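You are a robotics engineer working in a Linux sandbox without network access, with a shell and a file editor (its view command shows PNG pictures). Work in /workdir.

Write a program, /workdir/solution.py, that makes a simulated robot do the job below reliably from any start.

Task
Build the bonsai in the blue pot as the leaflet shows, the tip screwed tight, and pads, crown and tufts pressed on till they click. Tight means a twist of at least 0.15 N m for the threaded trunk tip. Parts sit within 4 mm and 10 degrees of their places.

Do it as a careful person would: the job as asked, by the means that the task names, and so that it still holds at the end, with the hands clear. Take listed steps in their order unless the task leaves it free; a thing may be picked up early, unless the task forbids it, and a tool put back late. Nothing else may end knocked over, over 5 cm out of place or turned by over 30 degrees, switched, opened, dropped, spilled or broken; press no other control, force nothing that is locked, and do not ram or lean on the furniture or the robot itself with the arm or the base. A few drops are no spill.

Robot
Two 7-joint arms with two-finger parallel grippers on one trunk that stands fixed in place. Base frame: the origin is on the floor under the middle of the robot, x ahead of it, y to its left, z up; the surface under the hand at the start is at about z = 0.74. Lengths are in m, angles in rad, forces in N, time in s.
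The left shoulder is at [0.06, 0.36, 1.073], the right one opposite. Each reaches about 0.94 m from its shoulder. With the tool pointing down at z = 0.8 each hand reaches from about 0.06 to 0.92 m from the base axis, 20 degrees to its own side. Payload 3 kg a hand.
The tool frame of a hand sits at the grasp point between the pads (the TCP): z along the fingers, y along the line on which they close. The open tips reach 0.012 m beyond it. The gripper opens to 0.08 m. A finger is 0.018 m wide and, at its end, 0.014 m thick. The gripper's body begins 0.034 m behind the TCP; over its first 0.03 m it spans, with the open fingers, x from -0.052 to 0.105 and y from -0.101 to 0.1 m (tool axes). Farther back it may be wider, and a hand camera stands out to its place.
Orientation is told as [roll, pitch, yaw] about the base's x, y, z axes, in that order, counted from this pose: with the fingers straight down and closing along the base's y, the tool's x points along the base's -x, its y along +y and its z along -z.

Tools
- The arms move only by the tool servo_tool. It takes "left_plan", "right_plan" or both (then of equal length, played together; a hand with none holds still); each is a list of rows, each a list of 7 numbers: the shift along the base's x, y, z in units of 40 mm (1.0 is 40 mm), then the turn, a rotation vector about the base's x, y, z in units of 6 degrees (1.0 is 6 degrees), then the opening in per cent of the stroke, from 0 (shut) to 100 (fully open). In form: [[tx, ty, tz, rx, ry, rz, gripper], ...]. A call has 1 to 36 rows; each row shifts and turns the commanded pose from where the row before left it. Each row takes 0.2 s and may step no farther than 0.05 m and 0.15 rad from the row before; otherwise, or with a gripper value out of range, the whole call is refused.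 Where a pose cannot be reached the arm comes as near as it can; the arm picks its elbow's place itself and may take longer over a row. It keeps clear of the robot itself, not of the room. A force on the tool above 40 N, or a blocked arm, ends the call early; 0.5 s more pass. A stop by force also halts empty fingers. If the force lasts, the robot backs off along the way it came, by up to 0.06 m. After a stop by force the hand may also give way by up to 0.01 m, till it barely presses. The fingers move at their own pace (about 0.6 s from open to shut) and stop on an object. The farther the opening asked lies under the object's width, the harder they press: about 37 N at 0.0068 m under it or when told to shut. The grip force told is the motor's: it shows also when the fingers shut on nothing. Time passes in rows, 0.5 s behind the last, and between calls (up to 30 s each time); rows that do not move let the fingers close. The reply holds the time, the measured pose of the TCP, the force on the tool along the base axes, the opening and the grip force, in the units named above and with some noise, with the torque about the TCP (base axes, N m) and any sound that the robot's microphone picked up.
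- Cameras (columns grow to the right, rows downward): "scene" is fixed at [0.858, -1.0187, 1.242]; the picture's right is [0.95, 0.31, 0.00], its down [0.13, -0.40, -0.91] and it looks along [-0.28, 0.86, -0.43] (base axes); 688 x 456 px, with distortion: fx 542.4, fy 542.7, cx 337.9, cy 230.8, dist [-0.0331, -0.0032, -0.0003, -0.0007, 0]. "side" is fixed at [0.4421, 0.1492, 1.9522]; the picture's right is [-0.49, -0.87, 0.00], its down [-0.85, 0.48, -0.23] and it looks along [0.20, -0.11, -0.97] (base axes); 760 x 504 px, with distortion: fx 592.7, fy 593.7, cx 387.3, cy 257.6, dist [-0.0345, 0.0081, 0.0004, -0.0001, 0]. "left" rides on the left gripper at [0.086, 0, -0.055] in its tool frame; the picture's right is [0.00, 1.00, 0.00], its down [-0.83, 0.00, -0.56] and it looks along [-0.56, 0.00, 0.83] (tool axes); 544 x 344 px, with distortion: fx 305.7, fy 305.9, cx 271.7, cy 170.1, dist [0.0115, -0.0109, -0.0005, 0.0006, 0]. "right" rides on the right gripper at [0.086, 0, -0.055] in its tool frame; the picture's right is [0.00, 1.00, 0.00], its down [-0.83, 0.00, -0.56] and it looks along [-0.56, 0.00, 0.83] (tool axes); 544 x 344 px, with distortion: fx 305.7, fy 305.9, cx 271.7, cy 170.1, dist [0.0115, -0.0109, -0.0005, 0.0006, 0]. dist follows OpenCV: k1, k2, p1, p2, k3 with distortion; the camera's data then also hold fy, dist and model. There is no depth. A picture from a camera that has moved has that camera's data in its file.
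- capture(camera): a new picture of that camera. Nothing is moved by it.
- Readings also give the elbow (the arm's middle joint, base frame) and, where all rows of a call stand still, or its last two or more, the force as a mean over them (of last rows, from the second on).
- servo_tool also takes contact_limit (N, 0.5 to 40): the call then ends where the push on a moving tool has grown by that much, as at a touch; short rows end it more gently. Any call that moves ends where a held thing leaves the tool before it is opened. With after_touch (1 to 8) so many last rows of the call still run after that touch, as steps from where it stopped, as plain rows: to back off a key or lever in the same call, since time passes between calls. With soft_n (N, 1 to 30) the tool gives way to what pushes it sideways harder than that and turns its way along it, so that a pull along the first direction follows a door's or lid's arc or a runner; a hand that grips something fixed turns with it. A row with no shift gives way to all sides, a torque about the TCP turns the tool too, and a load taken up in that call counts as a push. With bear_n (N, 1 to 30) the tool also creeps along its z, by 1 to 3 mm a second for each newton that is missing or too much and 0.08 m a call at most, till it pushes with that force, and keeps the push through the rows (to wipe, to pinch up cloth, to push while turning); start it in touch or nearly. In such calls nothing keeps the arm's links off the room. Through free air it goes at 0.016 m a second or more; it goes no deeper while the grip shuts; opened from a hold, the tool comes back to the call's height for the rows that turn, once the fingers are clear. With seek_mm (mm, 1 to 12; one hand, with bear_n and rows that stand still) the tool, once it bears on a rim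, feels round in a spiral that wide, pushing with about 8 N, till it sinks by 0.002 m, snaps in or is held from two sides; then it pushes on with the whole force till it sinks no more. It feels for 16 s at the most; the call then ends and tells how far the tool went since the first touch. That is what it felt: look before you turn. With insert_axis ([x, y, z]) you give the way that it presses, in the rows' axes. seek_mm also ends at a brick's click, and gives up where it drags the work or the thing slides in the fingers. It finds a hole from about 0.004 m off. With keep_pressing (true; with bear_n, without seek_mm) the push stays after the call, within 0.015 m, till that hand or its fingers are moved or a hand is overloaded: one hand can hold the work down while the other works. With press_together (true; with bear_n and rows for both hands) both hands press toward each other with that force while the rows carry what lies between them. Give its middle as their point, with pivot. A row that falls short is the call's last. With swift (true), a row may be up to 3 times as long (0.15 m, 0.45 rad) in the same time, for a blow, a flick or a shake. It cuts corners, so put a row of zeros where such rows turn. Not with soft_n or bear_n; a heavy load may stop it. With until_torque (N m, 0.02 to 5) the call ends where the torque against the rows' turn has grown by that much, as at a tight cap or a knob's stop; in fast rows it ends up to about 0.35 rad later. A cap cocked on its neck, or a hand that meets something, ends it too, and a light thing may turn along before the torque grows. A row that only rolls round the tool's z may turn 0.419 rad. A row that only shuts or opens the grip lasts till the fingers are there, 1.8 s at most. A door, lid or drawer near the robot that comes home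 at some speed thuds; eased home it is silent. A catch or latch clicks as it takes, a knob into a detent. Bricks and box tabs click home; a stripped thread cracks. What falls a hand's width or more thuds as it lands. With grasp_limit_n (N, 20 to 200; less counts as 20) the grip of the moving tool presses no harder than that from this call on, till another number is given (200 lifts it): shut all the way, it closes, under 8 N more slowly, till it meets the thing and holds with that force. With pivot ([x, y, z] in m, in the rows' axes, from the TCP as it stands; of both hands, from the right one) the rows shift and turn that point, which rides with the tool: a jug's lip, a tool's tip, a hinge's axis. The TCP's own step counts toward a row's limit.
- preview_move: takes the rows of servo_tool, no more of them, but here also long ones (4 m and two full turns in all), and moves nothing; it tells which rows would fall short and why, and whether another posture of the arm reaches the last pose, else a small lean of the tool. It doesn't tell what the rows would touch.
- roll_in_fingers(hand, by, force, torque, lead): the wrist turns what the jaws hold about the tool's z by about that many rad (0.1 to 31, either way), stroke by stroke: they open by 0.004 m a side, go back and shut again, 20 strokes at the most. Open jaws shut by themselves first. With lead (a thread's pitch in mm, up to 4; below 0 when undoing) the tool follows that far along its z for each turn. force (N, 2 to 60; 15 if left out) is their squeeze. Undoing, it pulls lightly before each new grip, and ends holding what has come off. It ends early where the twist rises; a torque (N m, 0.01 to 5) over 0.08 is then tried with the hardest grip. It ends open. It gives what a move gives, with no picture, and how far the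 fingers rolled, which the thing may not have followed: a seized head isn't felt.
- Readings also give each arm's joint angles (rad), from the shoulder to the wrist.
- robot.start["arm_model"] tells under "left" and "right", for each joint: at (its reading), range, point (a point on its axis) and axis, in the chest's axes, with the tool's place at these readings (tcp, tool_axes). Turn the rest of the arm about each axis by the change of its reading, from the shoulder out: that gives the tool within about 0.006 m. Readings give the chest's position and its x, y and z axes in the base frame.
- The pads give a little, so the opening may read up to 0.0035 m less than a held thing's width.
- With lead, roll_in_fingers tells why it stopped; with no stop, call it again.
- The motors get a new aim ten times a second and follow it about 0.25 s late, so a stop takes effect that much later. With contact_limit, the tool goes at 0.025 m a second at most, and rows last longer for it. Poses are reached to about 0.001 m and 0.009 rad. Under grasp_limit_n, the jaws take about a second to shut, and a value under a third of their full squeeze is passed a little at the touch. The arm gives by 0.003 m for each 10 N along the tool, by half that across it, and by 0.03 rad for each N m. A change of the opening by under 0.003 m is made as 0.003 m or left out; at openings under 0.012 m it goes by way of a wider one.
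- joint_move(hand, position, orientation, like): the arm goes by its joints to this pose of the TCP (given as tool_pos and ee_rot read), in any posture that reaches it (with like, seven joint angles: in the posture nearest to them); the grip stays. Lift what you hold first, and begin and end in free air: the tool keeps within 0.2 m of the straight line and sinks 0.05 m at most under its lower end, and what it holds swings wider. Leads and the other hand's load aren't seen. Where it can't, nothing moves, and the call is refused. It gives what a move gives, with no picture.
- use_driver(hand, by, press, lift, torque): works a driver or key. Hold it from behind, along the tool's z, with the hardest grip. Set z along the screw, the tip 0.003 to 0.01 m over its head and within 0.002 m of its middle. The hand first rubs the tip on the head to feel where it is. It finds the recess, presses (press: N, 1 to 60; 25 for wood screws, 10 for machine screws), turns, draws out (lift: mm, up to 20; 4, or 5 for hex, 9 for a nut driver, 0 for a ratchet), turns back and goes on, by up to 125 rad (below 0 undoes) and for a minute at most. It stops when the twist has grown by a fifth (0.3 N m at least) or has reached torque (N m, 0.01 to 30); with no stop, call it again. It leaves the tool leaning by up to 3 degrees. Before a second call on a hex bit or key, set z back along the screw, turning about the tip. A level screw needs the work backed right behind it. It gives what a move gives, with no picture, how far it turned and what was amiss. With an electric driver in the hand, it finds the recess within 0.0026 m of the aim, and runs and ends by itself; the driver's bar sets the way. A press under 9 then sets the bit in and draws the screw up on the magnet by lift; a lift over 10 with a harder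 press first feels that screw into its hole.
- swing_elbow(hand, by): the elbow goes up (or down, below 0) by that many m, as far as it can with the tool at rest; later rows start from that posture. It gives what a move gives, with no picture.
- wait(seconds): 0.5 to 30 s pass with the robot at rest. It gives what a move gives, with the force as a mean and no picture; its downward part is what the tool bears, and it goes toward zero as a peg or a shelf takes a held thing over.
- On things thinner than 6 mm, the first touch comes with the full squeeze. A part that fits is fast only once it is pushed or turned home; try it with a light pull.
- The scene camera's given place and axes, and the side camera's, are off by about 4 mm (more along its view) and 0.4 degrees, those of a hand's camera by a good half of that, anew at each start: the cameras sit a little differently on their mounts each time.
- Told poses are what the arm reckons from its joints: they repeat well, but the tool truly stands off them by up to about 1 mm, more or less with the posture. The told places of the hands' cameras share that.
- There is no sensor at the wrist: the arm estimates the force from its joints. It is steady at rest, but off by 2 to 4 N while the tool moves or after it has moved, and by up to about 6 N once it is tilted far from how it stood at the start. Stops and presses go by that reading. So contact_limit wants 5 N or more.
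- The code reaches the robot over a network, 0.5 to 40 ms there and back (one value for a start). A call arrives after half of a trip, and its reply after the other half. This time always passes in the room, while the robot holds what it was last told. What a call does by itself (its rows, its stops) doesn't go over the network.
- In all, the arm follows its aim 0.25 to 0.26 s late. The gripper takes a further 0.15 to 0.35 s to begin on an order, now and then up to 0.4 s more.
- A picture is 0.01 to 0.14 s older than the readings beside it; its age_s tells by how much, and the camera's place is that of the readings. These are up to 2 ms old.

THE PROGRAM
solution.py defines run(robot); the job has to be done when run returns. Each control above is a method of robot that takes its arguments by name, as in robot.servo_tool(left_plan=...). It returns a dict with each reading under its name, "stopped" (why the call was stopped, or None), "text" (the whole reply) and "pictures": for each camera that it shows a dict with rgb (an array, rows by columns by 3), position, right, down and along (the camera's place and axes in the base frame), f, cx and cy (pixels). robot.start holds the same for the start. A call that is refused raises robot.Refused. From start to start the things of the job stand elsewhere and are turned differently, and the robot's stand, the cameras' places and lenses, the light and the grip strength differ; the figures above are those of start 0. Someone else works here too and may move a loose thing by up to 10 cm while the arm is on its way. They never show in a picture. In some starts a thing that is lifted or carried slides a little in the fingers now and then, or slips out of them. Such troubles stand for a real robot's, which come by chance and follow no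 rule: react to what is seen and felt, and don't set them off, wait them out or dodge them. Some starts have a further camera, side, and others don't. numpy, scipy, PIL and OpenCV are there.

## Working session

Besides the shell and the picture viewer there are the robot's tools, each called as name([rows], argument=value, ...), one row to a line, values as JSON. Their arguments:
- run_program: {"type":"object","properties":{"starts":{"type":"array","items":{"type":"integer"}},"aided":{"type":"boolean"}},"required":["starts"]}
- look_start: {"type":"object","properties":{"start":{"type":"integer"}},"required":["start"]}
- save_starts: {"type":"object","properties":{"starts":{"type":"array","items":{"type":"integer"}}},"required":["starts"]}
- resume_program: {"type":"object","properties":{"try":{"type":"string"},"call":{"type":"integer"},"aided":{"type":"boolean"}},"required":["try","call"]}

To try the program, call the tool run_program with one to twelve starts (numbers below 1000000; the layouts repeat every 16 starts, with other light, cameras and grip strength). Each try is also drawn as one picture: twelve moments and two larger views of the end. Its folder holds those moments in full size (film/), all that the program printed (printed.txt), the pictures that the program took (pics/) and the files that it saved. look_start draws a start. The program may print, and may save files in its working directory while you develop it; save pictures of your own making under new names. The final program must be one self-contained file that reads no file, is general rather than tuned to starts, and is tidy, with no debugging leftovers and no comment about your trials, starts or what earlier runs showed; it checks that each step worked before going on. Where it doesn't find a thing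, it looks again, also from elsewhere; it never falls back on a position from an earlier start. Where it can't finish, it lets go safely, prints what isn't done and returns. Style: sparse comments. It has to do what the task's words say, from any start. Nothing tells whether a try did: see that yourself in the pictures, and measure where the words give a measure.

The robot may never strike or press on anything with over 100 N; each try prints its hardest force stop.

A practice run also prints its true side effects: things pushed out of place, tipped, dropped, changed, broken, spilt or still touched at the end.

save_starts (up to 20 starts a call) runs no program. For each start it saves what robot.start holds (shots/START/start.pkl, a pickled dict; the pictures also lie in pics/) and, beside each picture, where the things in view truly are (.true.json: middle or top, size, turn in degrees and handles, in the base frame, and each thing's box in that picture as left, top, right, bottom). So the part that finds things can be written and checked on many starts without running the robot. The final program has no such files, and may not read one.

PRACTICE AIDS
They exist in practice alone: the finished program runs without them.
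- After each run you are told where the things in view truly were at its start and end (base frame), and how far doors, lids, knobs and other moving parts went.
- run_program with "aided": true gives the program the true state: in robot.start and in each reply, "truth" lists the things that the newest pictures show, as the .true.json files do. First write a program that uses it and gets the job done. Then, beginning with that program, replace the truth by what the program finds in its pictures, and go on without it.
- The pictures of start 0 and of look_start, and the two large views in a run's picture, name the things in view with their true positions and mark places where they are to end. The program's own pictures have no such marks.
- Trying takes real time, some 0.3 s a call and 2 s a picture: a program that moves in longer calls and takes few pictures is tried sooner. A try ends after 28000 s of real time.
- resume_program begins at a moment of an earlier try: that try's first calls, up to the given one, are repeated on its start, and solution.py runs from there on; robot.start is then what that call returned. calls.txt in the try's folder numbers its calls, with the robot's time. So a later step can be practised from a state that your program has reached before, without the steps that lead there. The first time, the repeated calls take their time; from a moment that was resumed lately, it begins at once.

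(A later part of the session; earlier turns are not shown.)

```bash
cd /workdir; sed -n 1,360p src/i_job.py
```

```text
# ---------------------------------------------------------------- the job

SURVEY = [(0.40, 0.42, -22), (0.58, 0.42, -18), (0.62, 0.42, 12), (0.62, 0.24, 12), (0.62, 0.08, -15), (0.40, 0.10, -22)]
SURVEY_HEIGHT = 0.34
AWKWARD, FEASIBLE = 2.0, 9.0  # costs of a plan; for an awkward one the bare pot is rather shifted
POT_SHIFTS, SEAT_MARGIN = (0.04, 0.08, 0.12), 0.0015
THREAD_LEAD, THREAD_TURN, TIGHT = 1.5, 27, 0.18  # mm, rad, N m
ATTEMPTS = 8


class Builder:
    def __init__(self, robot):
        readings = dict(robot.start)
        self.hands = [Hand(robot, name, readings) for name in HANDS]
        self.bench, self.steps = Bench(), leaflet_steps()
        self.pot_home = None
        for hand in self.hands:
            hand.off_limits = self.other(hand).bulk(self.other(hand).home)

    # -- getting about

    def other(self, hand):
        return self.hands[hand is self.hands[0]]

    def park(self, hand):
        if norm(difference(hand.tool, hand.home)) > 0.02:
            hand.travel(hand.home, self.bench.balls(), self.bench.floor)

    def move(self, hand, goal):
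        self.park(self.other(hand))
        hand.travel(goal, self.bench.balls(), self.bench.floor)

    # -- looking

    def survey(self):
        views = {hand: [] for hand in self.hands}
        for hand in self.hands:
            hand.opening = OPEN
            for x, y, pitch in SURVEY:
                self.move(hand, facing((x, hand.side * y, self.bench.floor + SURVEY_HEIGHT), 0, pitch))
                views[hand].append(hand.look())
            hand.gain[:] = 1 / table_colour(views[hand])
        return sum(views.values(), [])

    def look_round(self, hand, point, distance, count):
        """Pictures of a point from reachable poses that differ as much as they can."""
        bench, sight = self.bench, apply(hand.camera, UP * distance)
        tools = [facing((0, 0, 0), yaw, pitch) for yaw in range(0, 360, 20) for pitch in (-35, -15, 10)]
        tools = np.array([shifted(T, point - apply(T, sight)) for T in tools])
        costs = hand.rate(tools, OPEN, bench.balls() + [0, 0, 0, 0.015], bench.floor + 0.08, 0)
        tools, chosen = tools[costs < max(0.6, np.sort(costs)[2 * count])], []
        while len(chosen) < min(count, len(tools)):
            chosen.append(max(tools, key=lambda T: min(norm(difference(T, U)[3:]) for U in chosen or tools[:1])))
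        views = []
        for T in sorted(chosen, key=lambda T: hand.chain.solve(T[None])[0][0, 6]):
            self.move(hand, T)
            views.append(hand.look())
        return views

    def calibrate(self, survey):
        """Learns how the hand cameras really sit, from pictures of the pot and of the fingers."""
        bench, mounts = self.bench, [hand.mount for hand in self.hands]
        views = sum((self.look_round(hand, apply(bench.pot, UP * 0.1), 0.235, 4) for hand in self.hands[::-1]), [])
        views += [view for view in survey if view.inside(view.project(bench.pot[:3, 3]), 30)]
        model, hidden, pot = bench.pot_model(), bench.masks(views), bench.pot
        for fingers in (False, True):
            pot = fit_pose(model, pot, views, doubt(0.005, 0.003, 0.003, 0.05), (8, 8, 6, 4, 3, 2), hidden, mounts, fingers).T
        if sum(fit_pose(model, pot, [view], np.full(6, 1e-4), (2,), [mask]).belied(0.4)
               for view, mask in zip(views, hidden)) > 1:
            for mount in mounts:
                mount[:] = 0
            raise Trouble("the pot moved while it was looked at")
        bench.floor = pot[2, 3]
        bench.pot = self.pot_home = pose(yawed(heading(pot[:3, 0])), pot[:3, 3])

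    def take_stock(self):
        """Finds the pot and all loose parts afresh."""
        bench, before, views = self.bench, self.bench.pot, self.survey()
        bench.map_fixtures(views)
        if not bench.find_pot(views):
            raise Trouble("the pot was not found")
        if self.pot_home is None:
            self.calibrate(views)
        elif norm(bench.pot[:2, 3] - before[:2, 3]) > 0.02:
            self.pot_home = bench.pot
        wanted, closer = Counter(step.kind for step in self.steps if step not in bench.built), []
        bench.find_parts(views, wanted)
        if wanted - bench.count():
            closer = sum((self.look_round(hand, apply(bench.pot, UP * 0.09), 0.25, 4) for hand in self.hands[::-1]), [])
            self.refit_pot(closer)
            bench.find_parts(views + closer, wanted)
        for part in [part for part in bench.loose if not part.sure and part.kind not in (*SECTIONS, "tip")]:
            self.inspect(part)
        for kind in wanted - bench.count() if closer else ():
            self.search_pot(kind, closer)

    def retake_stock(self):
        """Takes stock in the midst of plans that rest on the pot's place."""
        home = self.pot_home
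        self.take_stock()
        if self.pot_home is not home:
            raise Trouble("the pot has been moved")

    def inspect(self, part):
        """Looks closely at which way up a part lies."""
        bench, middle = self.bench, apply(part.T, middle_of(part.kind))
        views = self.look_round(self.hands[int(middle[1] < 0)], middle, 0.19, 3)
        if views:
            fit = fit_posture(part.kind, [middle], views, bench.masks(views, bench.pot_bodies()))
            part.sure, xy = tilt_of(fit.T) < 0.2, fit.T[:2, 3]
            part.T = resting(part.kind, xy, bench.floor_at(xy)) if part.sure else fit.T
            if fit.share() < 0.35:
                bench.loose.remove(part)

    def search_pot(self, kind, views):
        """Looks on the pot for a part that is missing from the table; it may have dropped into its place."""
        bench, step = self.bench, self.steps[len(self.bench.built)]
        if kind == step.kind and kind not in LEAFY:
            bench.built.append(step)
            if self.sits(step, views, 0.002, step.entry * (kind == "tip")):
                return
            bench.built.remove(step)
        fit = bench.find_perched(kind, views)
        if fit.share() > 0.55:
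            bench.loose.append(Part(kind, fit.T, perched=True))

    def refit_part(self, part, views):
        bench, T = self.bench, part.T
        free = part.kind in SECTIONS or part.perched or tilt_of(T) > 0.1
        spread = doubt(0.004, 0.003, 0.06, 0.1) if free else doubt(0.004, 0.0005, 0.005, 0.001)
        hidden = bench.masks(views, bench.tree_bodies() if part.perched else bench.pot_bodies())
        fit = fit_pose(part.model, T, views, spread, (10, 6, 4, 3), hidden)
        if fit.belied(0.25 if part.kind in HOLLOWS else 0.45):
            raise Trouble(f"the {part.kind} is not where it was")
        part.T = fit.T if part.kind in SECTIONS else untwisted(fit.T, T)

    def refit_pot(self, views):
        bench, fit = self.bench, self.bench.fit_pot(views)
        if fit.latest > 80 and fit.belied(0.33):
            raise Trouble("the pot is not where it was")
        bench.pot = pose(yawed(heading(fit.T[:3, 0])), [*fit.T[:2, 3], bench.floor])
        return fit.T

    def refit_built(self, step, pot, views, across=0.0007, height=0.0007):
        """Fits a built part; of a section it notes how it is turned on the rod."""
        model, hidden = self.bench.pot_model(step), self.bench.masks(views)
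        starts = [pot @ step.place @ pose(yawed(yaw)) for yaw in (0, -0.05, 0.05)] if step.kind in SECTIONS else [pot @ step.seat]
        fit = fit_best(model, starts, views, hidden, doubt(across, height, 0.006, 0.03), (8, 5, 3, 2))
        if step.kind in SECTIONS and fit.share(BARK) > 0.45:
            step.askew = np.clip(difference(fit.T, pot @ step.place)[5], -0.08, 0.08)
        return fit

    def refit_seat(self, step, views):
        """The pose of a step's seat as the pictures from above show it."""
        views = [view for view in views if view.camera[2, 2] < -0.1]
        pot = self.refit_pot(views)
        if step.on is not None:
            fit = self.refit_built(step.on, pot, views)
            pot = fit.T @ inverse(step.on.seat) if fit.share() > 0.4 else pot
        return pot @ step.seat

    @staticmethod
    def fit_held(hand, start, view):
        kind = hand.part.kind
        spread = [0.003, 0.001, 0.003, 0.02, 0.08, 0.02] if kind in SECTIONS else [0.003, 0.001, 0.003, 0.01, 0.05, 0.01]
        search = [view.from_tool()], None, np.array(spread), (14, 10, 6, 4, 3)
        fit = fit_best(MODELS[kind], [start], *search)
        if fit.belied(0.7):
            slides = [shifted(pose(turn([0, sag, 0])) @ start, -hand.tool[2, :3] * drop * MM)
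                      for drop in (-5, 0, 5, 10, 15) for sag in ((0, -0.17, 0.17) if kind in SECTIONS else (0,))]
            slid = fit_best(MODELS[kind], slides, *search)
            fit = slid if slid.share() > fit.share() + 0.1 else fit
        if fit.belied(0.4):
            raise Trouble(f"the {kind} has shifted in the fingers")
        return fit.T if kind in SECTIONS else untwisted(fit.T, start)

    def refit_hold(self, hand, view):
        """Corrects the held part's pose; a round part's uneven outline only tells how far it has slid."""
        kind, seen = hand.part.kind, self.fit_held(hand, hand.seen, view)
        if kind in SECTIONS:
            hand.hold = hand.seen = seen
        elif norm(difference(seen, hand.seen)[:3]) > (0.0045 if kind in HOLLOWS else 0.0023):
            hand.hold, hand.seen = seen @ inverse(hand.seen) @ hand.hold, seen
        if kind in HOLLOWS:
            foot = fit_pose(foot_model(kind), hand.hold, [view.from_tool()], doubt(0.002, 0.002, 0.001, 0.001),
                            (14, 10, 6, 4, 3, 2))
            if len(foot.seen) > 15 and foot.share() > 0.75:
                hand.hold = pose(hand.hold[:3, :3], foot.T[:3, 3])
        view.load = kind, hand.hold

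    # -- planning

    def ahead(self, part, step):
        """The obstacles as they will be when the step's turn comes."""
        bench, index = self.bench, self.steps.index(step)
        gone = {step.kind for step in self.steps[len(bench.built):index]} - {step.kind for step in self.steps[index:]}
        return bench.balls([part] + [other for other in bench.loose if other.kind in gone], self.steps[:index])

    def at_part(self, part, balls):
        return Visit(equivalents(part.kind, part.T), balls, self.bench.floor)

    def at_seat(self, step, balls, pot=None):
        seat = (self.bench.pot if pot is None else pot) @ step.seat
        return Visit(equivalents(step.kind, seat), balls, self.bench.floor, PLAY_TO_LEAVE, step.entry)

    def plan(self, part, step, enough=0.0):
        balls, options = self.ahead(part, step), [] if part.astray else holds(part.kind, step.entry)
        return plan_carry(self.hands, options, self.at_part(part, balls), self.at_seat(step, balls), enough=enough)

    def serves(self, pot, thing, limit, margin):
        """Whether, with the pot there, a part can be picked up, or a seat be reached at that cost and with that margin."""
        bench = self.bench
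        if isinstance(thing, Part):
            balls = np.vstack([bench.balls(bench.loose, pot=pot), placed(pot, POT_BALLS) + [0, 0, 0, 0.003]])
            return plan_carry(self.hands, holds(thing.kind), self.at_part(thing, balls), enough=FEASIBLE) is not None
        pot = shifted(pot, [3 * margin, 0, 0])
        balls = bench.balls(bench.loose, self.steps[:self.steps.index(thing)], pot) + [0, 0, 0, margin]
        plan = plan_carry(self.hands, holds(thing.kind, thing.entry), self.at_seat(thing, balls, pot), enough=limit)
        return plan is not None and plan.cost < limit

    def first_serving(self, pots, things, limit=FEASIBLE, margin=0.0):
        for pot in pots:
            failed = next((thing for thing in things if not self.serves(pot, thing, limit, margin)), None)
            if failed is None:
                return pot
            things = [failed] + [thing for thing in things if thing is not failed]
        return None

    # -- carrying

    def take(self, part, plan):
        """Picks the part up; False where the closer look shows that the plan won't do."""
        hand, hold, bench, views = plan.hand, plan.hold, self.bench, []
        part.T, hand.opening = plan.start, hold.width + PLAY_TO_PICK
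        self.move(hand, shifted(part.T @ inverse(hold.T), UP * HIGH))
        for height in (LOW, 0.03):
            views.append(hand.look())
            self.refit_part(part, views)
            tool = part.T @ inverse(hold.T)
            if not hand.clears(tool, bench.balls([part]), bench.floor):
                return False
            hand.settle(shifted(tool, UP * height))
        if hand.feel(tool) > 0.003:
            bench.snags = np.vstack([bench.snags, hand.fingertips()])
            raise Trouble(f"the fingers met something beside the {part.kind}")
        hand.settle(tool)
        hand.jaws(0)
        if not min(hold.width, GRIPS[part.kind][1] * MM) - 0.009 < hand.width < hold.width + 0.003:
            hand.jaws(hold.width + PLAY_TO_PICK)
            raise Trouble(f"the grip missed the {part.kind}")
        hand.part, hand.hold, hand.gripped = part, inverse(hand.tool) @ part.T, hand.width
        hand.hold[1, 3] = hold.T[1, 3]
        bench.loose.remove(part)
        hand.seen = hand.hold
        bench.snags = bench.snags[:0]
        rod = apply(bench.pot, np.r_[ROD, STUD_TOP] * MM) - part.T[:3, 3]
        hand.rise(0.04 + max(rod[2], 0) * (norm(rod[:2]) < 0.01), 0.008)
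        return True

    @staticmethod
    def let_go(hand):
        hand.jaws(hand.width + PLAY_TO_LEAVE + 0.003)
        hand.part = None

    def set_down(self, hand, goal):
        part, tool = hand.part, goal @ inverse(hand.hold)
        self.move(hand, shifted(tool, UP * LOW))
        spare = hand_height(tool[None], hand.width)[0] - self.bench.floor - 0.001
        hand.feel(shifted(tool, -UP * min(0.004 if part.astray else 0.001, spare)))
        hand.check_load()
        part.sure, part.perched = not part.astray, False
        part.T = grounded(part.kind, hand.tool @ hand.hold, self.bench.floor)
        self.bench.loose.append(part)
        self.let_go(hand)
        hand.rise(LOW, 0.01)

    def lay_down(self, hand, tilts):
        """Sets the held part down wherever the hand can."""
        bench = self.bench
        spots = np.vstack([bench.free_spots(hand.part, tilt, near) for near in (STAGE, (0.55, 0.4 * hand.side)) for tilt in tilts])
        costs = hand.rate(spots @ inverse(hand.hold), hand.width + 0.01, bench.balls(), bench.floor, LOW)
        self.set_down(hand, spots[costs.argmin()])

    def hand_over(self, giver, plan):
        """Passes the held part to the other hand in mid-air."""
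        bench, part, taker, hold = self.bench, giver.part, plan.hand, plan.hold
        self.move(giver, plan.start @ inverse(giver.hold))
        self.refit_hold(giver, giver.look())
        tool, taker.opening = giver.tool @ giver.hold @ inverse(hold.T), hold.width + PLAY_TO_PICK + 0.003
        taker.travel(backed(tool, APART), np.vstack([bench.balls(), giver.bulk(giver.tool)]), bench.floor)
        try:
            taker.settle(backed(tool, 0.03))
            if taker.feel(tool) > 0.003:
                raise Trouble(f"the hands met beside the {part.kind}")
            taker.jaws(0)
            if not hold.width - 0.009 < taker.width < hold.width + 0.003:
                taker.jaws(hold.width + PLAY_TO_PICK)
                raise Trouble(f"the second hand missed the {part.kind}")
            taker.part, taker.hold, taker.seen, taker.gripped = part, hold.T, hold.T, taker.width
            self.let_go(giver)
        finally:
            empty = giver if taker.part else taker
            full = self.other(empty)
            empty.go(backed(empty.tool, APART), 0.01)
            empty.travel(empty.home, np.vstack([bench.balls(), full.bulk(full.tool)]), bench.floor)

    def turn_over(self, part):
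        """Stands a tumbled part up by passing it from hand to hand; tells whether there is a way to."""
        plans = plan_handover(self.hands, part.kind, self.at_part(part, self.bench.balls([part])))
        if plans and self.take(part, plans[0]):
            self.hand_over(plans[0].hand, plans[1])
            self.refit_hold(plans[1].hand, plans[1].hand.look())
            self.lay_down(plans[1].hand, [0])
            self.retake_stock()
        return bool(plans)

    def move_aside(self, part, step=None):
        """Takes a part to a free spot, given a step to one from which it can go to its seat; tells whether it did."""
        bench, kind, balls = self.bench, part.kind, self.bench.balls([part])
        if tilt_of(part.T) > 2.3 and part.tumbled:
            return self.turn_over(part)
        for tilt in part.rests:
            spots = Visit(bench.free_spots(part, tilt), balls, bench.floor, PLAY_TO_LEAVE)
            plan = len(spots.poses) and plan_carry(self.hands, holds(kind), self.at_part(part, balls), spots)
            if plan:
                break
        if not plan and part.tumbled:
            return self.turn_over(part)
        if plan and step and not part.astray:
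            served = spots.poses[np.isfinite(spots.costs(plan.hand, plan.hold))]
            later = self.ahead(part, step)
            starts = Visit(np.vstack([equivalents(kind, T)[:36:9] for T in served]), later, bench.floor)
            onward = plan_carry(self.hands, holds(kind, step.entry), starts, self.at_seat(step, later))
            if onward:
                spots.poses = equivalents(kind, onward.start)
                plan = plan_carry(self.hands, holds(kind), self.at_part(part, balls), spots) or plan
            elif norm(plan.goal[:2, 3] - part.T[:2, 3]) < 0.12:
                return False
        if plan and self.take(part, plan):
            self.set_down(plan.hand, plan.goal)
            if tilt or kind in SECTIONS or not part.sure:
                self.retake_stock()
        return bool(plan)

    def free_up(self, part, step):
        """Moves the part to a better spot, or else a neighbour out of its way; tells whether it did."""
        if self.move_aside(part, step):
            return True
        plan = plan_carry(self.hands, holds(part.kind), self.at_part(part, self.bench.balls(self.bench.loose)))
        for other in self.bench.loose[:] if plan else ():
            visit = Visit(plan.start[None], placed(other.T, BALLS[other.kind]), self.bench.floor)
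            if other is not part and np.isinf(visit.costs(plan.hand, plan.hold)[0]) and self.move_aside(other):
                return True
        return False

    def reach_for_pot(self, goal):
        """Clears the pot's way to the goal and brings a hand over it; returns that hand's plan, or None."""
        bench, swept = self.bench, self.bench.swept(goal)
```

```bash
cd /workdir; sed -n 360,700p src/i_job.py
```

```text
        bench, swept = self.bench, self.bench.swept(goal)
        bench.reserved = np.vstack([bench.reserved, swept])
        for rechecked in (False, True):
            for _ in range(8):
                if not any(map(self.move_aside, bench.in_way(swept))):
                    break
            visits = [Visit(T[None], bench.balls(bench.loose, pot=T), bench.floor, 0.02) for T in (bench.pot, goal)]
            plan = plan_carry(self.hands, pot_holds(bench.built), *visits)
            if bench.in_way(swept) or not plan:
                return None
            views = self.look_round(plan.hand, goal[:3, 3], 0.3, 2)
            plan.hand.opening = plan.hold.width + 0.02
            self.move(plan.hand, shifted(bench.pot @ inverse(plan.hold.T), UP * LOW))
            views.append(plan.hand.look())
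            self.refit_pot(views[-1:])
            if rechecked or bench.looks_bare(swept, views):
                return plan
            self.retake_stock()

    def shift_pot(self, goal):
        """Lifts the pot a little and sets it down at the goal, or back again where it doesn't stand flat there."""
        bench, way = self.bench, difference(goal, self.bench.pot)
        plan = norm(way[:3]) + 0.1 * abs(way[5]) > 0.01 and self.reach_for_pot(goal)
        if not plan:
            return
        hand, hold, opening = plan.hand, inverse(plan.hold.T), plan.hand.opening
        hand.settle(shifted(bench.pot @ hold, UP * LOW))
        hand.feel(bench.pot @ hold)
        hand.jaws(0)
        if not plan.hold.width - 0.006 < hand.width < plan.hold.width + 0.002:
            raise Trouble("the grip missed the pot")
        for end in (goal, bench.pot):
            way = [nudged(bench.pot, difference(end, bench.pot) * t) @ hold for t in np.linspace(0, 1, 11)]
            hand.rise(0.008, CREEP)
            hand.follow(*((shifted(T, UP * 0.008), SLOW) for T in way[1:]))
            hand.feel(way[-1])
            bench.pot = nudged(end, difference(hand.tool, way[-1]) * [1, 1, 0, 0, 0, 1])
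            if hand.width < 0.002 or not bench.fit_pot([hand.look()]).belied(0.55):
                break
        hand.jaws(opening)
        hand.rise(LOW, 0.01)
        self.refit_pot([hand.look()])
        if norm(bench.pot[:3, 3] - goal[:3, 3]) > 0.015:
            raise Trouble("the pot did not get to its new place")

    def unbar(self, part):
        """Shifts the pot off a part that it bars, and takes the part out from behind it."""
        bench, place = self.bench, part.T[:3, 3].copy()
        spot = self.first_serving(chain([bench.pot], bench.pot_spots(bench.pot, POT_SHIFTS)), [part])
        if spot is not None and spot is not bench.pot:
            self.shift_pot(spot)
            for _ in range(3):
                if part not in bench.loose or norm(part.T[:3, 3] - place) > 0.02 or not self.free_up(part, None):
                    break

    def place_pot(self, fussy):
        """Shifts the pot, not far from its home, where it bars a part or has a seat out of reach or, if fussy, nearly so."""
        bench, steps = self.bench, self.steps[len(self.bench.built):]
        for part in bench.near_pot():
            self.unbar(part)
        near_home = norm(bench.pot[:3, 3] - self.pot_home[:3, 3]) < POT_SHIFTS[0] + 0.004
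        stay = bench.pot if near_home or bench.built else self.pot_home
        # the bare stud is a poor handle, so before the tip only its own seat counts
        things = steps[:1] if steps[0].kind == "tip" else [step for step in steps if step.kind not in SECTIONS]
        things += [part for part in bench.near_pot() if part.T[0, 3] > bench.pot[0, 3] - 0.05]
        demands = [(POT_SHIFTS[:1], AWKWARD, SEAT_MARGIN), (POT_SHIFTS, FEASIBLE, SEAT_MARGIN)] if fussy else []
        for radii, limit, margin in demands + [((), FEASIBLE, 0), (POT_SHIFTS, FEASIBLE, SEAT_MARGIN), (POT_SHIFTS, FEASIBLE, 0)]:
            spot = self.first_serving(chain([stay], bench.pot_spots(self.pot_home, radii)), things, limit, margin)
            if spot is not None:
                break
        self.shift_pot(stay if spot is None else spot)
        bench.reserved = bench.reserved[:0]

    def make_room(self):
        """Rights the parts that have tumbled, and moves aside those that the growing tree would hem in."""
        bench = self.bench
        for _ in range(6):
            if not any(self.free_up(part, None) for part in bench.loose[:] if part.astray):
                break
        for step in {step.kind: step for step in self.steps[len(bench.built) + 1:]}.values():
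            for part in bench.parts(step.kind):
                for _ in range(4):
                    if part not in bench.loose or self.plan(part, step, FEASIBLE) or not self.free_up(part, step):
                        break

    def fetch(self, step):
        """Picks up a part for the step, moving it or its neighbours aside where one grasp won't do."""
        for _ in range(6):
            parts = self.bench.parts(step.kind)[:3]
            if not parts:
                raise Trouble(f"no {step.kind} was found")
            part, plan = next(((part, plan) for part in parts for plan in [self.plan(part, step)] if plan), (None, None))
            if plan and self.take(part, plan):
                return plan
            if not plan and not any(self.free_up(part, step) for part in parts):
                break
        self.bench.snags = self.bench.snags[:0]
        raise Trouble(f"no grasp takes the {step.kind} to its place")

    # -- assembling

    def bring(self, step, plan):
        """Takes the held part to just above its entry; returns the part's pose when seated."""
        hand, bench, views = plan.hand, self.bench, []
        self.move(hand, shifted(plan.goal @ inverse(hand.hold), UP * (step.entry + HIGH)))
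        for height in (LOW, 0.014):
            views.append(hand.look())
            self.refit_hold(hand, views[-1])
            seat = self.refit_seat(step, views)
            goal = seat if step.kind in SECTIONS else untwisted(seat, plan.goal)
            if not hand.clears(shifted(goal @ inverse(hand.hold), UP * (plan.hold.drop + 0.002)), bench.balls(), bench.floor):
                raise Trouble(f"this hold of the {step.kind} leaves the hand no room")
            hand.settle(shifted(goal @ inverse(hand.hold), UP * (step.entry + height)))
        return goal

    @staticmethod
    def lower(hand, goal, by):
        """Lowers the held part till it touches or is `by` above the goal; returns its height above the goal."""
        if height_over(hand, goal) > by:
            hand.feel(shifted(hand.aim, UP * (by - height_over(hand, goal))))
        hand.check_load()
        return height_over(hand, goal)

    def seat_rock(self, hand, step, goal):
        """Feels for the hollow, always next to the deepest spot so far."""
        untried = [np.zeros(3), *ring(0, 0, 0, 1.8, 6), *ring(0, 0, 0, 3.5, 12)]
        deepest, offsets, heights = untried[0], [], []
        for _ in range(6):
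            offsets.append(untried.pop(np.linalg.norm(untried - deepest, axis=1).argmin()))
            hand.settle(shifted(goal @ inverse(hand.hold), offsets[-1] * MM + UP * (step.entry + 0.008)))
            heights.append(self.lower(hand, goal, -0.002))
            if heights[-1] < 0.003:
                return True
            hand.rise(0.012, SLOW)
            if abs(hand.width - hand.gripped) > 0.002:
                raise Trouble(f"the {step.kind} has turned in the fingers")
            self.refit_hold(hand, hand.look())
            deepest = offsets[np.argmin(heights + 0.0002 * np.linalg.norm(offsets, axis=1))]
        return False

    def press_on(self, hand, step, goal):
        hand.clicked = False
        self.lower(hand, goal, -0.002)
        for force in (19, 24, 29):
            if not hand.clicked and height_over(hand, goal) > -0.008:
                hand.check_load()
                hand.press(force, seek=6 * (height_over(hand, goal) > 0.004))
        return hand.clicked or hand.feel(shifted(hand.tool, UP * 0.012)) > 0.005

    def thread(self, hand, step, goal, drop):
        for _ in range(3):
            if self.lower(hand, goal, drop or -0.002) < drop + 0.003:
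                return True
            hand.press(9, seek=3)
        return False

    def stand_tip(self, hand, step, goal):
        if self.lower(hand, goal, 0.003) > step.entry - 0.0025:
            hand.press(8, seek=3)
        return -0.002 < height_over(hand, goal) < step.entry - 0.0025

    def screw_tip(self, step):
        bench, opening = self.bench, 0.04
        tools = shifted(bench.pot @ step.seat, UP * 0.004) @ YAWS @ inverse(pose(DOWNWARD, UP * 0.017))
        costs = [hand.rate(tools, opening + 0.005, bench.balls(), bench.floor, HIGH) for hand in self.hands]
        hand, cost = min(zip(self.hands, costs), key=lambda pair: np.sort(pair[1])[:18].clip(0, 3).sum())
        tool = tools[cost.argmin()]
        hand.opening = opening
        self.move(hand, shifted(tool, UP * LOW))
        tool[:2, 3] = self.refit_seat(step, [hand.look()])[:2, 3]
        hand.settle(shifted(tool, UP * 0.03))
        hand.feel(tool)
        hand.settle(tool)
        hand.jaws(0)
        if not 0.02 < hand.width < 0.029:
            bench.built.remove(step)
            raise Trouble("the tip is not on the stud")
        turned = 0.0
        for squeeze in (26, 26, 35, 50, 50):
            for _ in range(3):
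                reply = hand.note(hand.robot.roll_in_fingers(hand=hand.name, by=max(THREAD_TURN + 3 - turned, 8),
                                                             lead=THREAD_LEAD, torque=TIGHT + 0.04))
                turned += reply["fingers rolled"]
                if reply["stopped"] or turned > THREAD_TURN:
                    break
            stops = 0
            for torque in (TIGHT + 0.1, TIGHT, TIGHT, TIGHT):
                if stops < 2:
                    hand.jaws(opening)
                    hand.turn_wrist(hand.chain.range[6].mean())
                    stops += hand.twist(torque, squeeze)
            hand.opening = opening
            hand.play([np.zeros(6)], grasp_limit_n=200)
            hand.turn_wrist(hand.chain.range[6].mean())
            if stops == 2:
                hand.rise(LOW)
                return hand
        raise Trouble("the tip did not get tight")

    def insert(self, plan, step, goal):
        """Puts the held part home; tells whether it went."""
        if step.kind in SECTIONS:
            return self.thread(plan.hand, step, goal, plan.hold.drop)
        way = self.seat_rock if step.kind in HOLLOWS else self.stand_tip if step.kind == "tip" else self.press_on
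        return way(plan.hand, step, goal)

    def place(self, step):
        step.askew = 0.0
        plan = self.fetch(step)
        hand = plan.hand
        for _ in range(3):
            goal = self.bring(step, plan)
            home = self.insert(plan, step, goal)
            if home:
                self.let_go(hand)
                self.bench.built.append(step)
            hand.rise(max(step.entry - height_over(hand, goal), 0) + LOW, 0.01)
            if home:
                return hand
        raise Trouble(f"the {step.name} did not go home")

    def straighten(self, step):
        """Turns a section to the middle of its play: the jaws shut on a twig's end where that belongs."""
        bench = self.bench
        for _ in range(2):
            if abs(step.askew) * max(norm(nodes[-1][:2]) for nodes in SECTIONS[step.kind][3]) < 1.8:
                return
            visit = Visit((bench.pot @ step.place)[None], bench.balls(), bench.floor, 0.024)
            plan = plan_carry(self.hands, swinging_holds(step.kind), visit)
            if plan is None:
                return
            hand = plan.hand
            hand.opening = plan.hold.width + visit.play
            self.move(hand, shifted(plan.goal @ inverse(plan.hold.T), UP * LOW))
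            tool = self.refit_pot([hand.look()]) @ step.place @ inverse(plan.hold.T)
            hand.settle(shifted(tool, UP * 0.02))
            if hand.feel(tool) < 0.003:
                hand.settle(tool)
                hand.jaws(plan.hold.width - 0.001)
                hand.jaws(plan.hold.width + visit.play)
                step.askew = 0.0
            hand.rise(HIGH, 0.01)
            self.confirm(hand, step)

    def sits(self, step, views, across, above=0.0):
        """Whether the pictures show a built part in its place, or at most that far above it."""
        pot = self.refit_pot(views)
        fit = self.refit_built(step, pot, views, across, 0.004)
        miss = difference(fit.T, pot @ step.seat)[:3]
        miss[2] -= np.clip(miss[2], 0, above + 0.0025 * (step.kind in SECTIONS))
        return fit.share() > 0.55 and norm(miss) < 0.0035

    def confirm(self, hand, step):
        """Checks that a part sits in its place, in doubt also from elsewhere."""
        views, seat = [hand.look()], (self.bench.pot @ step.seat)[:3, 3]
        if not self.sits(step, views, 0.0007) and not self.sits(step, self.look_round(hand, seat, 0.2, 3) + views, 0.002):
            if step.kind != "tip":
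                self.bench.built.remove(step)
            raise Trouble(f"the {step.name} does not sit in its place")

    def do(self, step):
        if step not in self.bench.built:
            hand = self.place(step)
            if step.kind in HOLLOWS or step.kind in SECTIONS:
                self.confirm(hand, step)
        if step.kind in SECTIONS:
            self.straighten(step)
        if step.kind == "tip":
            self.confirm(self.screw_tip(step), step)

    def free_hands(self):
        """Backs both hands out and lays down what they still hold."""
        bench = self.bench
        for hand in self.hands:
            if hand.lost:
                hand.part = None
            if not hand.part and not hand.opening:
                hand.opening = max(hand.width + 0.01, 0.03)
                hand.play([np.zeros(6)], grasp_limit_n=200)
            if hand.tool[2, 3] < bench.floor + 0.26:
                hand.rise(bench.floor + 0.26 - hand.tool[2, 3])
            if hand.part:
                try:
                    self.lay_down(hand, {0, hand.part.rests[0], tilt_of(hand.part.T) * hand.part.tumbled})
                except Trouble:
                    hand.feel(shifted(hand.tool, UP * (bench.floor + 0.012 - hand.tool[2, 3])))
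                    self.let_go(hand)
                    hand.rise(0.25)

    def attempt(self, step, fresh):
        """Tries a step till it is done, taking stock after each trouble; tells whether it is."""
        for count in range(ATTEMPTS):
            try:
                if not fresh:
                    self.free_hands()
                    self.take_stock()
                    if step not in self.bench.built:
                        self.place_pot(fussy=not self.bench.built or count > 3)
                    self.make_room()
                self.do(step)
                return True
            except Exception as trouble:
                print(f"{step.name}: {trouble}")
                fresh = False
        return False

    def build(self):
        done = 0
        while done < len(self.steps) and self.attempt(self.steps[done], fresh=done > 0):
            done += 1
        try:
            self.free_hands()
            for hand in self.hands:
                self.park(hand)
        except Exception as trouble:
            print(f"While withdrawing: {trouble}")
        missing = [step.name for step in self.steps[done:]]
        print("Not done: " + ", ".join(missing) if missing else "The bonsai is built.")


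def height_over(hand, goal):
    return (hand.tool @ hand.hold)[2, 3] - goal[2, 3]


def run(robot):
    Builder(robot).build()
```

```bash
cd /workdir/tmp; cat q50.py; echo ------; cat q51.py; echo ------; cat x3.py; echo ------; cat x2.py; echo -----; cat dev.py; echo ----; cat lg.sh ed.py
```

```text
from ov import *
from sim import state,Counter
import sim,time
G=sim.g
get,f=views('049_start103')
def vs(ns):
    V=[G['View'].__new__(G['View']) for _ in ns]
    for v,n in zip(V,ns): v.__dict__.update(get(n).__dict__)
    return V
B=state('049_start103',234); b=B.bench
if __name__=='__main__':
    V=vs(range(13,33)); hidden=b.masks(V,b.pot_bodies()); grid=Grid(b.table[0]-.005,b.table[1]-.01); print(b.table)
    bark,=grid.fuse(V,hidden,b.floor+.014,'bark'); sc=disc_mean(bark,.011)-disc_mean(bark,.035)
    print([(*(grid.xy[c]*1e3).round().tolist(),round(float(sc[c]),2)) for c in grid.peaks(sc,.1,.025)])
    for k,xy in (('red',(.615,-.545)),('blue',(.448,-.56))):
        near=best_views(V,hidden,np.r_[xy,b.floor]); t=time.time(); fit=fit_lying(k,np.array(xy),*near,b.floor); print(k,[v.n for v in near[0]],fit.share(),np.degrees(tilt_of(fit.T)),fit.T[:3,3],time.time()-t)
        v=near[0][0]; uv=v.project(apply(fit.T,[[0,0,.0],[0,.008,.0],[0,0,.012]])); print([v.sample(uv,c).round(2).tolist() for c in v.colour])
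    for ns,mid in (((33,34,35),(.836,-.058,.757)),((61,62,63),(.83,-.068,.757))):
        V=vs(ns); hidden=b.masks(V,b.pot_bodies()); kind='large rock'; out=[]
        for tilt,yaw in postures(kind):
            R = yawed(yaw) @ turn([0, tilt, 0])
            fit = fit_pose(MODELS[kind], pose(R, np.array(mid) - R @ middle_of(kind)), V, doubt(0.006, 0.006, 0.06, 0.2),(12, 9, 6, 4, 3), hidden)
            out.append((round(fit.share(),2),round(np.degrees(tilt_of(fit.T))),round(np.degrees(heading(fit.T[:3,2])))))
        print(out)
------
from q50 import *
from viz import overlay
ims=[]
for ns,mid in (((33,34,35),(.836,-.058,.757)),((61,62,63),(.83,-.068,.757))):
    V=vs(ns); hidden=b.masks(V,b.pot_bodies()); kind='large rock'
    for tl,sp in ((90,.06),(100,.15),(110,.15)):
        R = yawed(np.radians(-120)) @ turn([0, np.radians(tl), 0])
        fit = fit_pose(MODELS[kind], pose(R, np.array(mid) - R @ middle_of(kind)), V, doubt(0.006, 0.006, sp, 0.3),(12, 9, 6, 4, 3), hidden)
        print(round(fit.share(),2),round(np.degrees(tilt_of(fit.T))),round(np.degrees(heading(fit.T[:3,2]))),(apply(fit.T,middle_of(kind))*1e3).round())
    ims+=[overlay(G,v,MODELS[kind],fit.T,None,100,3,np.array(mid)) for v in V]
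mont(ims,3)
------
def _spots(B,part,tilt,spin,near,n=6):
    b=B.bench; base=sorted(b.free_spots(Part('red',part.T),0,near),key=lambda T:norm(T[:2,3]-near))[:n]
    P=np.array([grounded(part.kind,pose((Y@pose(turn([0,np.radians(tilt),0])@yawed(np.radians(spin))))[:3,:3],T[:3,3]),b.floor) for T in base for Y in YAWS[::2]])
    return P[ball_gap([placed(T,BALLS[part.kind]) for T in P],b.balls([part]))>.03]
def lay(B,part,tilt,spin,near,h=.002):
    b=B.bench; balls=b.balls([part]); P=pose(None,UP*h)@_spots(B,part,tilt,spin,np.array(near))
    plan=plan_carry(B.hands,holds(part.kind),B.at_part(part,balls),Visit(P,balls,b.floor,0.01),enough=3.5)
    if not plan: return _log('no plan',part.kind)
    hand=plan.hand
    if not B.take(part,plan): return
    B.move(hand,shifted(plan.goal@inverse(hand.hold),UP*.04)); hand.feel(plan.goal@inverse(hand.hold)); B.let_go(hand)
    part.T=plan.goal; b.loose.append(part); hand.rise(.1); _log('laid',part.kind,_p(part.T))
def flip(B,part,tilt,near):
    b=B.bench; balls=b.balls([part]); P=pose(None,UP*.002)@_spots(B,part,tilt,0,np.array(near))
    for hands in (B.hands,B.hands[::-1]):
        r=plan_handover(hands,part.kind,Visit(P,balls,b.floor))
        p=r and plan_carry([r[1].hand],[r[1].hold],B.at_part(part,balls))
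        if p: break
    else: return _log('no plan',part.kind)
    if not B.take(part,p): return
    hand=r[0].hand; B.hand_over(p.hand,Plan(0,hand,r[0].hold,[r[1].start]))
    B.move(hand,shifted(r[0].start@inverse(hand.hold),UP*.04)); hand.feel(r[0].start@inverse(hand.hold)); B.let_go(hand)
    part.T=r[0].start; b.loose.append(part); hand.rise(.1); _log('flipped',part.kind,_p(part.T))
def perch(B,part,xyz,h=.01):
    b=B.bench; balls=b.balls([part]); P=pose(None,apply(b.pot,np.array(xyz)*MM)+UP*h)@YAWS
    plan=plan_carry(B.hands,holds(part.kind),B.at_part(part,balls),Visit(P,balls,b.floor,0.01),enough=3.5)
    if not plan: return _log('no plan',part.kind)
    hand=plan.hand
    if not B.take(part,plan): return
    B.move(hand,plan.goal@inverse(hand.hold)); B.let_go(hand); hand.rise(.15); _log('perched',part.kind,_p(plan.goal))
    part.T=plan.goal; b.loose.append(part)
def tries(B,jobs):
    for f,*a in jobs:
        try: f(B,*a)
        except Trouble as e: print('setup',e); B.free_hands()
------
def run(robot):
    B=_resume(robot,'042_start103',56); b=B.bench; P=lambda k,i=0: b.parts(k)[i]
    try:
        tries(B,[(lay,P('large rock'),90,0,(.8,-.05)),(lay,P('small rock'),90,0,(.5,-.28)),(lay,P('tuft'),90,0,(.62,-.33)),(flip,P('tuft',1),180,(.45,-.05)),
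                 (lay,P('red'),96,90,(.65,-.55)),(flip,P('blue'),174,(.45,-.55)),(lay,P('white'),100,0,(.42,.1))])
        B.build()
    finally: _dump()
-----


# ================================================================ DEV
import time as _time, pickle as _pickle
np.set_printoptions(precision=1, suppress=True, linewidth=200)
_R = {'calls': 0, 'states': {}}
_LOG = open("log.txt", "w")
def _log(*a):
    print(f"[{_R['r'].get('t', 0):.0f}|{_time.process_time():.0f}|c{_R['calls']}]", *a, flush=True, file=_LOG)
def _p(T): return f"{T[:3, 3] * 1e3} z{T[:3, 2].round(2).tolist()} h{np.degrees(heading(T[:3, 0])):.1f}"
def _d(A, B):
    d = difference(A, B); return f"{d[:3] * 1e3}mm {np.degrees(d[3:])}deg"
def _wrap(cls, name, after):
    f = getattr(cls, name)
    def g(self, *a, **k):
        return after(f, self, *a, **k)
    setattr(cls, name, g)
class _Count:
    def __init__(s, r): s.r = r; s.start = r.start; s.Refused = r.Refused
    def __getattr__(s, k):
        f = getattr(s.r, k)
        def g(**a):
            _R['calls'] += 1
            return f(**a)
        return g
def _init(f, self, robot):
    f(self, _Count(robot)); _R['r'] = self.hands[0].readings; _R['b'] = self; _R['n'] = 0
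_wrap(Builder, '__init__', _init)
def _note(f, self, reply):
    st = str(reply['stopped'])
    if (reply['stopped'] and 'changed by as' not in st) or reply.get('heard') or 'fingers rolled' in reply:
        _log('   ', self.name, 'stopped:', st[:150], '| heard', reply.get('heard'), 'F', reply[self.name + '_force'], 'w', reply[self.name + '_gripper_width'], 'z', reply[self.name + '_tool_pos'][2],
             [(k[-12:], v) for k, v in reply.items() if 'went' in k or 'rolled' in k])
    return f(self, reply)
_wrap(Hand, 'note', _note)
def _look(f, self):
    pic = self.robot.capture(camera=self.name)["pictures"][self.name]
    v = self.view(pic); _R['n'] += 1; v.n = _R['n']
    _R.setdefault('views', {})[v.n] = (self.name, {k: x for k, x in pic.items() if k != 'rgb'}, self.mount.copy(), self.gain.copy(), v.tool, v.width, v.load)
    return v
_wrap(Hand, 'look', _look)
_fit = fit_pose
_fb = fit_best
def fit_best(model, starts, views, hidden, spread, reaches=(5, 3, 2)):
    tag, _R['tag'] = _R.get('tag'), None
    try: fit = _fb(model, starts, views, hidden, spread, reaches)
    finally: _R['tag'] = tag
    _rec(model, starts[0], views, fit); return fit
def fit_pose(model, start, views, *a, **k):
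    return _rec(model, start, views, _fit(model, start, views, *a, **k))
def _rec(model, start, views, fit):
    if _R.get('tag'):
        _log('  ', _R['tag'], [v.n for v in views], _d(fit.T, start), f"share {fit.share():.2f} n{len(fit.seen)} last {fit.seen[-fit.latest:].mean() if fit.latest else 0:.2f} n{fit.latest}")
        _R.setdefault('fits', []).append((_R['tag'], [v.n for v in views], model.points.astype('f4'), model.pieces, start, fit.T))
    return fit
def _tag(name):
    def w(f, self, *a, **k):
        _R['tag'] = name
        try: return f(self, *a, **k)
        finally: _R['tag'] = None
    return w
def _insp(f, self, part):
    f(self, part); _log('inspect', part.kind, _p(part.T), part.sure, part in self.bench.loose, _R['n'])
_wrap(Builder, 'inspect', _insp)
def _perch(f, self, kind, views):
    fit = f(self, kind, views); _log('perched', kind, [v.n for v in views], _p(fit.T), f'{fit.share():.2f} n{len(fit.seen)}')
    _R.setdefault('fits', []).append(('perch', [v.n for v in views], MODELS[kind].points, MODELS[kind].pieces, fit.T, fit.T)); return fit
_wrap(Bench, 'find_perched', _perch)
for _n in ('refit_part', 'refit_pot', 'refit_built'): _wrap(Builder, _n, _tag(_n[6:]))
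_fh = Builder.fit_held
Builder.fit_held = staticmethod(lambda *a: _tag('held')(lambda s, *a: _fh(*a), None, *a))
def _state(self):
    b = self.bench
    return _pickle.dumps((dict(b.__dict__, loose=[(p.kind, p.T) for p in b.loose], built=len(b.built)), self.pot_home,
                          [(h.mount, h.gain, h.aim, h.opening) for h in self.hands]))
def _stock(f, self):
    f(self); b = self.bench
    _log('pot', _p(b.pot), 'mounts', [(h.mount * 1e3) for h in self.hands])
    _log('loose', len(b.loose), [(p.kind, *(p.T[:2, 3] * 1e3).round().astype(int).tolist(), round(np.degrees(tilt_of(p.T)))) for p in b.loose])
    _R['states'][_R['calls']] = _state(self)
    if 'bench' not in _R:
        _R['bench'] = _pickle.dumps((dict(b.__dict__, loose=[(p.kind, p.T) for p in b.loose], built=[]), {k: v for k, v in self.hands[0].robot.start.items() if k != 'pictures'}))
        open('bench.pkl', 'wb').write(_R['bench'])
_wrap(Builder, 'take_stock', _stock)
def _take(f, self, part, p):
    T = p.hold.T
    _log('plan', part.kind, p.hand.name, f"cost {p.cost:.2f} lean {np.degrees(np.arctan2(-T[0, 2], -T[2, 2])):.0f} w {p.hold.width * 1e3:.0f} at {apply(T, grip_point(part.kind)) * 1e3} drop {p.hold.drop * 1e3:.0f}", 'from', _p(p.start @ inverse(T)), 'to', _p(p.goal @ inverse(T)))
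    r = f(self, part, p)
    _log('  took' if r else '  REPLAN', part.kind, 'w', p.hand.width, 'grip', p.hand.readings[p.hand.name + '_finger_force'])
    return r
_wrap(Builder, 'take', _take)
def _say(name, text):
    def w(f, self, *a, **k):
        _log('>>', name, text(self, *a)); return f(self, *a, **k)
    _wrap(Builder, name, w)
_say('move_aside', lambda s, p, *a: (p.kind, p.T[:2, 3] * 1e3))
_say('shift_pot', lambda s, T: _d(T, s.bench.pot))
def _bare(f, self, balls, views):
    r = f(self, balls, views); _log('looks_bare', r, [v.n for v in views]); return r
_wrap(Bench, 'looks_bare', _bare)
def _fp(f, self, views):
    tag, _R['tag'] = _R.get('tag'), _R.get('tag') or 'gripped'
    try: return f(self, views)
    finally: _R['tag'] = tag
_wrap(Bench, 'fit_pot', _fp)
_say('make_room', lambda s: '')
_say('confirm', lambda *a: '')
_say('straighten', lambda s, st: round(np.degrees(st.askew), 1))
_wrap(Hand, 'raise_elbow', lambda f, s: (lambda q, c: (f(s), _R['calls'] > c + 1 and _log('    elbow', _R['calls'] - c, s.name, q.round(2).tolist(), s.joints.round(2).tolist())))(s.joints, _R['calls']))
_lower = Builder.lower
def _lw(hand, goal, by):
    h = _lower(hand, goal, by); _R['goal'] = goal
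    _log(f'  lowered to {h * 1e3:.1f} (asked {by * 1e3:.0f}) off', _d(hand.tool @ hand.hold, goal), 'F', hand.readings[hand.name + '_force'], 'w', hand.width); return h
Builder.lower = staticmethod(_lw)
def _press(f, self, force, seek=0):
    f(self, force, seek); _log(f'  pressed {force} seek {seek} off', _d(self.tool @ self.hold, _R['goal']), 'F', self.readings[self.name + '_force'], 'w', self.width)
_wrap(Hand, 'press', _press)
def _do(f, self, step):
    _log('==', self.steps.index(step), step.name); _R['states'][_R['calls']] = _state(self); f(self, step)
_wrap(Builder, 'do', _do)
_print = print
def print(*a, **k):
    _print(*a, **k)
    if 'file' not in k:
        _print('!!!', *a, file=_LOG, flush=True)
        import sys, traceback
        if sys.exc_info()[0] not in (None, Trouble): _print(traceback.format_exc(), file=_LOG, flush=True)
def _rt(f, self, tools, goal):
    try: f(self, tools, goal)
    finally:
        q = self.chain.solve(goal[None])[0][0]
        if np.abs(q - self.joints).max() > 0.8 or norm(difference(self.tool, goal)[:3]) > 0.003:
            _log('    travel', self.name, _d(self.tool, goal), 'ik', q.round(2).tolist(), 'real', self.joints.round(2).tolist())
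_wrap(Hand, 'run_through', _rt)
_run = run
def _dump(): _pickle.dump({k: _R.get(k) for k in ('views', 'fits', 'states')}, open('dev.pkl', 'wb'))
def run(robot):
    try: _run(robot)
    finally: _dump()
def _resume(robot, folder, call):
    start = _pickle.load(open(f'/workdir/runs/{folder}/bench.pkl', 'rb'))[1]
    start['pictures'] = _pickle.load(open('/workdir/shots/0/start.pkl', 'rb'))['pictures']
    d, home, hs = _pickle.loads(_pickle.load(open(f'/workdir/runs/{folder}/dev.pkl', 'rb'))['states'][call])
    class R:
        def __getattr__(s, k): return getattr(robot, k)
    r = R(); r.start = start
    B = Builder(r)
    B.hands[0].readings.update(robot.start)
    b = B.bench; b.__dict__.update(d); b.loose = [Part(*p) for p in d['loose']]; b.built = B.steps[:d['built']]; B.pot_home = home; b.map_obstacles()
    for h, (m, g, aim, o) in zip(B.hands, hs):
        h.mount[:] = m; h.gain[:] = g; h.aim = aim; h.opening = o; h.camera = pose(np.array([[0, 1, 0], [-.8305, 0, -.557], [-.557, 0, .8305]]).T, [.086, 0, -.055])
    _R['calls'] = call; _R['bench'] = 1
    open('bench.pkl', 'wb').write(open(f'/workdir/runs/{folder}/bench.pkl', 'rb').read())
    return B
def _ho(f, self, giver, p):
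    _log('hand_over', giver.name, 'giver', _p(p.start @ inverse(giver.hold)), 'taker', _p(p.start @ inverse(p.hold.T)))
    f(self, giver, p); _log('  handed w', p.hand.width, 'F', [h.readings[h.name + '_force'] for h in self.hands])
_wrap(Builder, 'hand_over', _ho)
----
#!/bin/bash
grep -v -E "elbow|\] pot |\]    (pot|built|gripped) " /workdir/runs/$1*/log.txt | sed -E "s/\('pad', [-0-9]+, [-0-9]+, 0\),? ?//g; s/ drop 0 / /; s/; the commanded pose is now the measured one//; s/  +/ /g" | cut -c1-${2:-230}
def _f(f): return '/workdir/src/'+f+('' if f.endswith('.py') else '.py')
def sub(f,a,b):
    s=open(_f(f)).read(); assert s.count(a)==1,(f,a,s.count(a)); open(_f(f),'w').write(s.replace(a,b))
def cut(f,a,b,new):
    s=open(_f(f)).read(); i=s.index(a); j=s.index(b,i) if b else len(s); open(_f(f),'w').write(s[:i]+new+s[j:])
```

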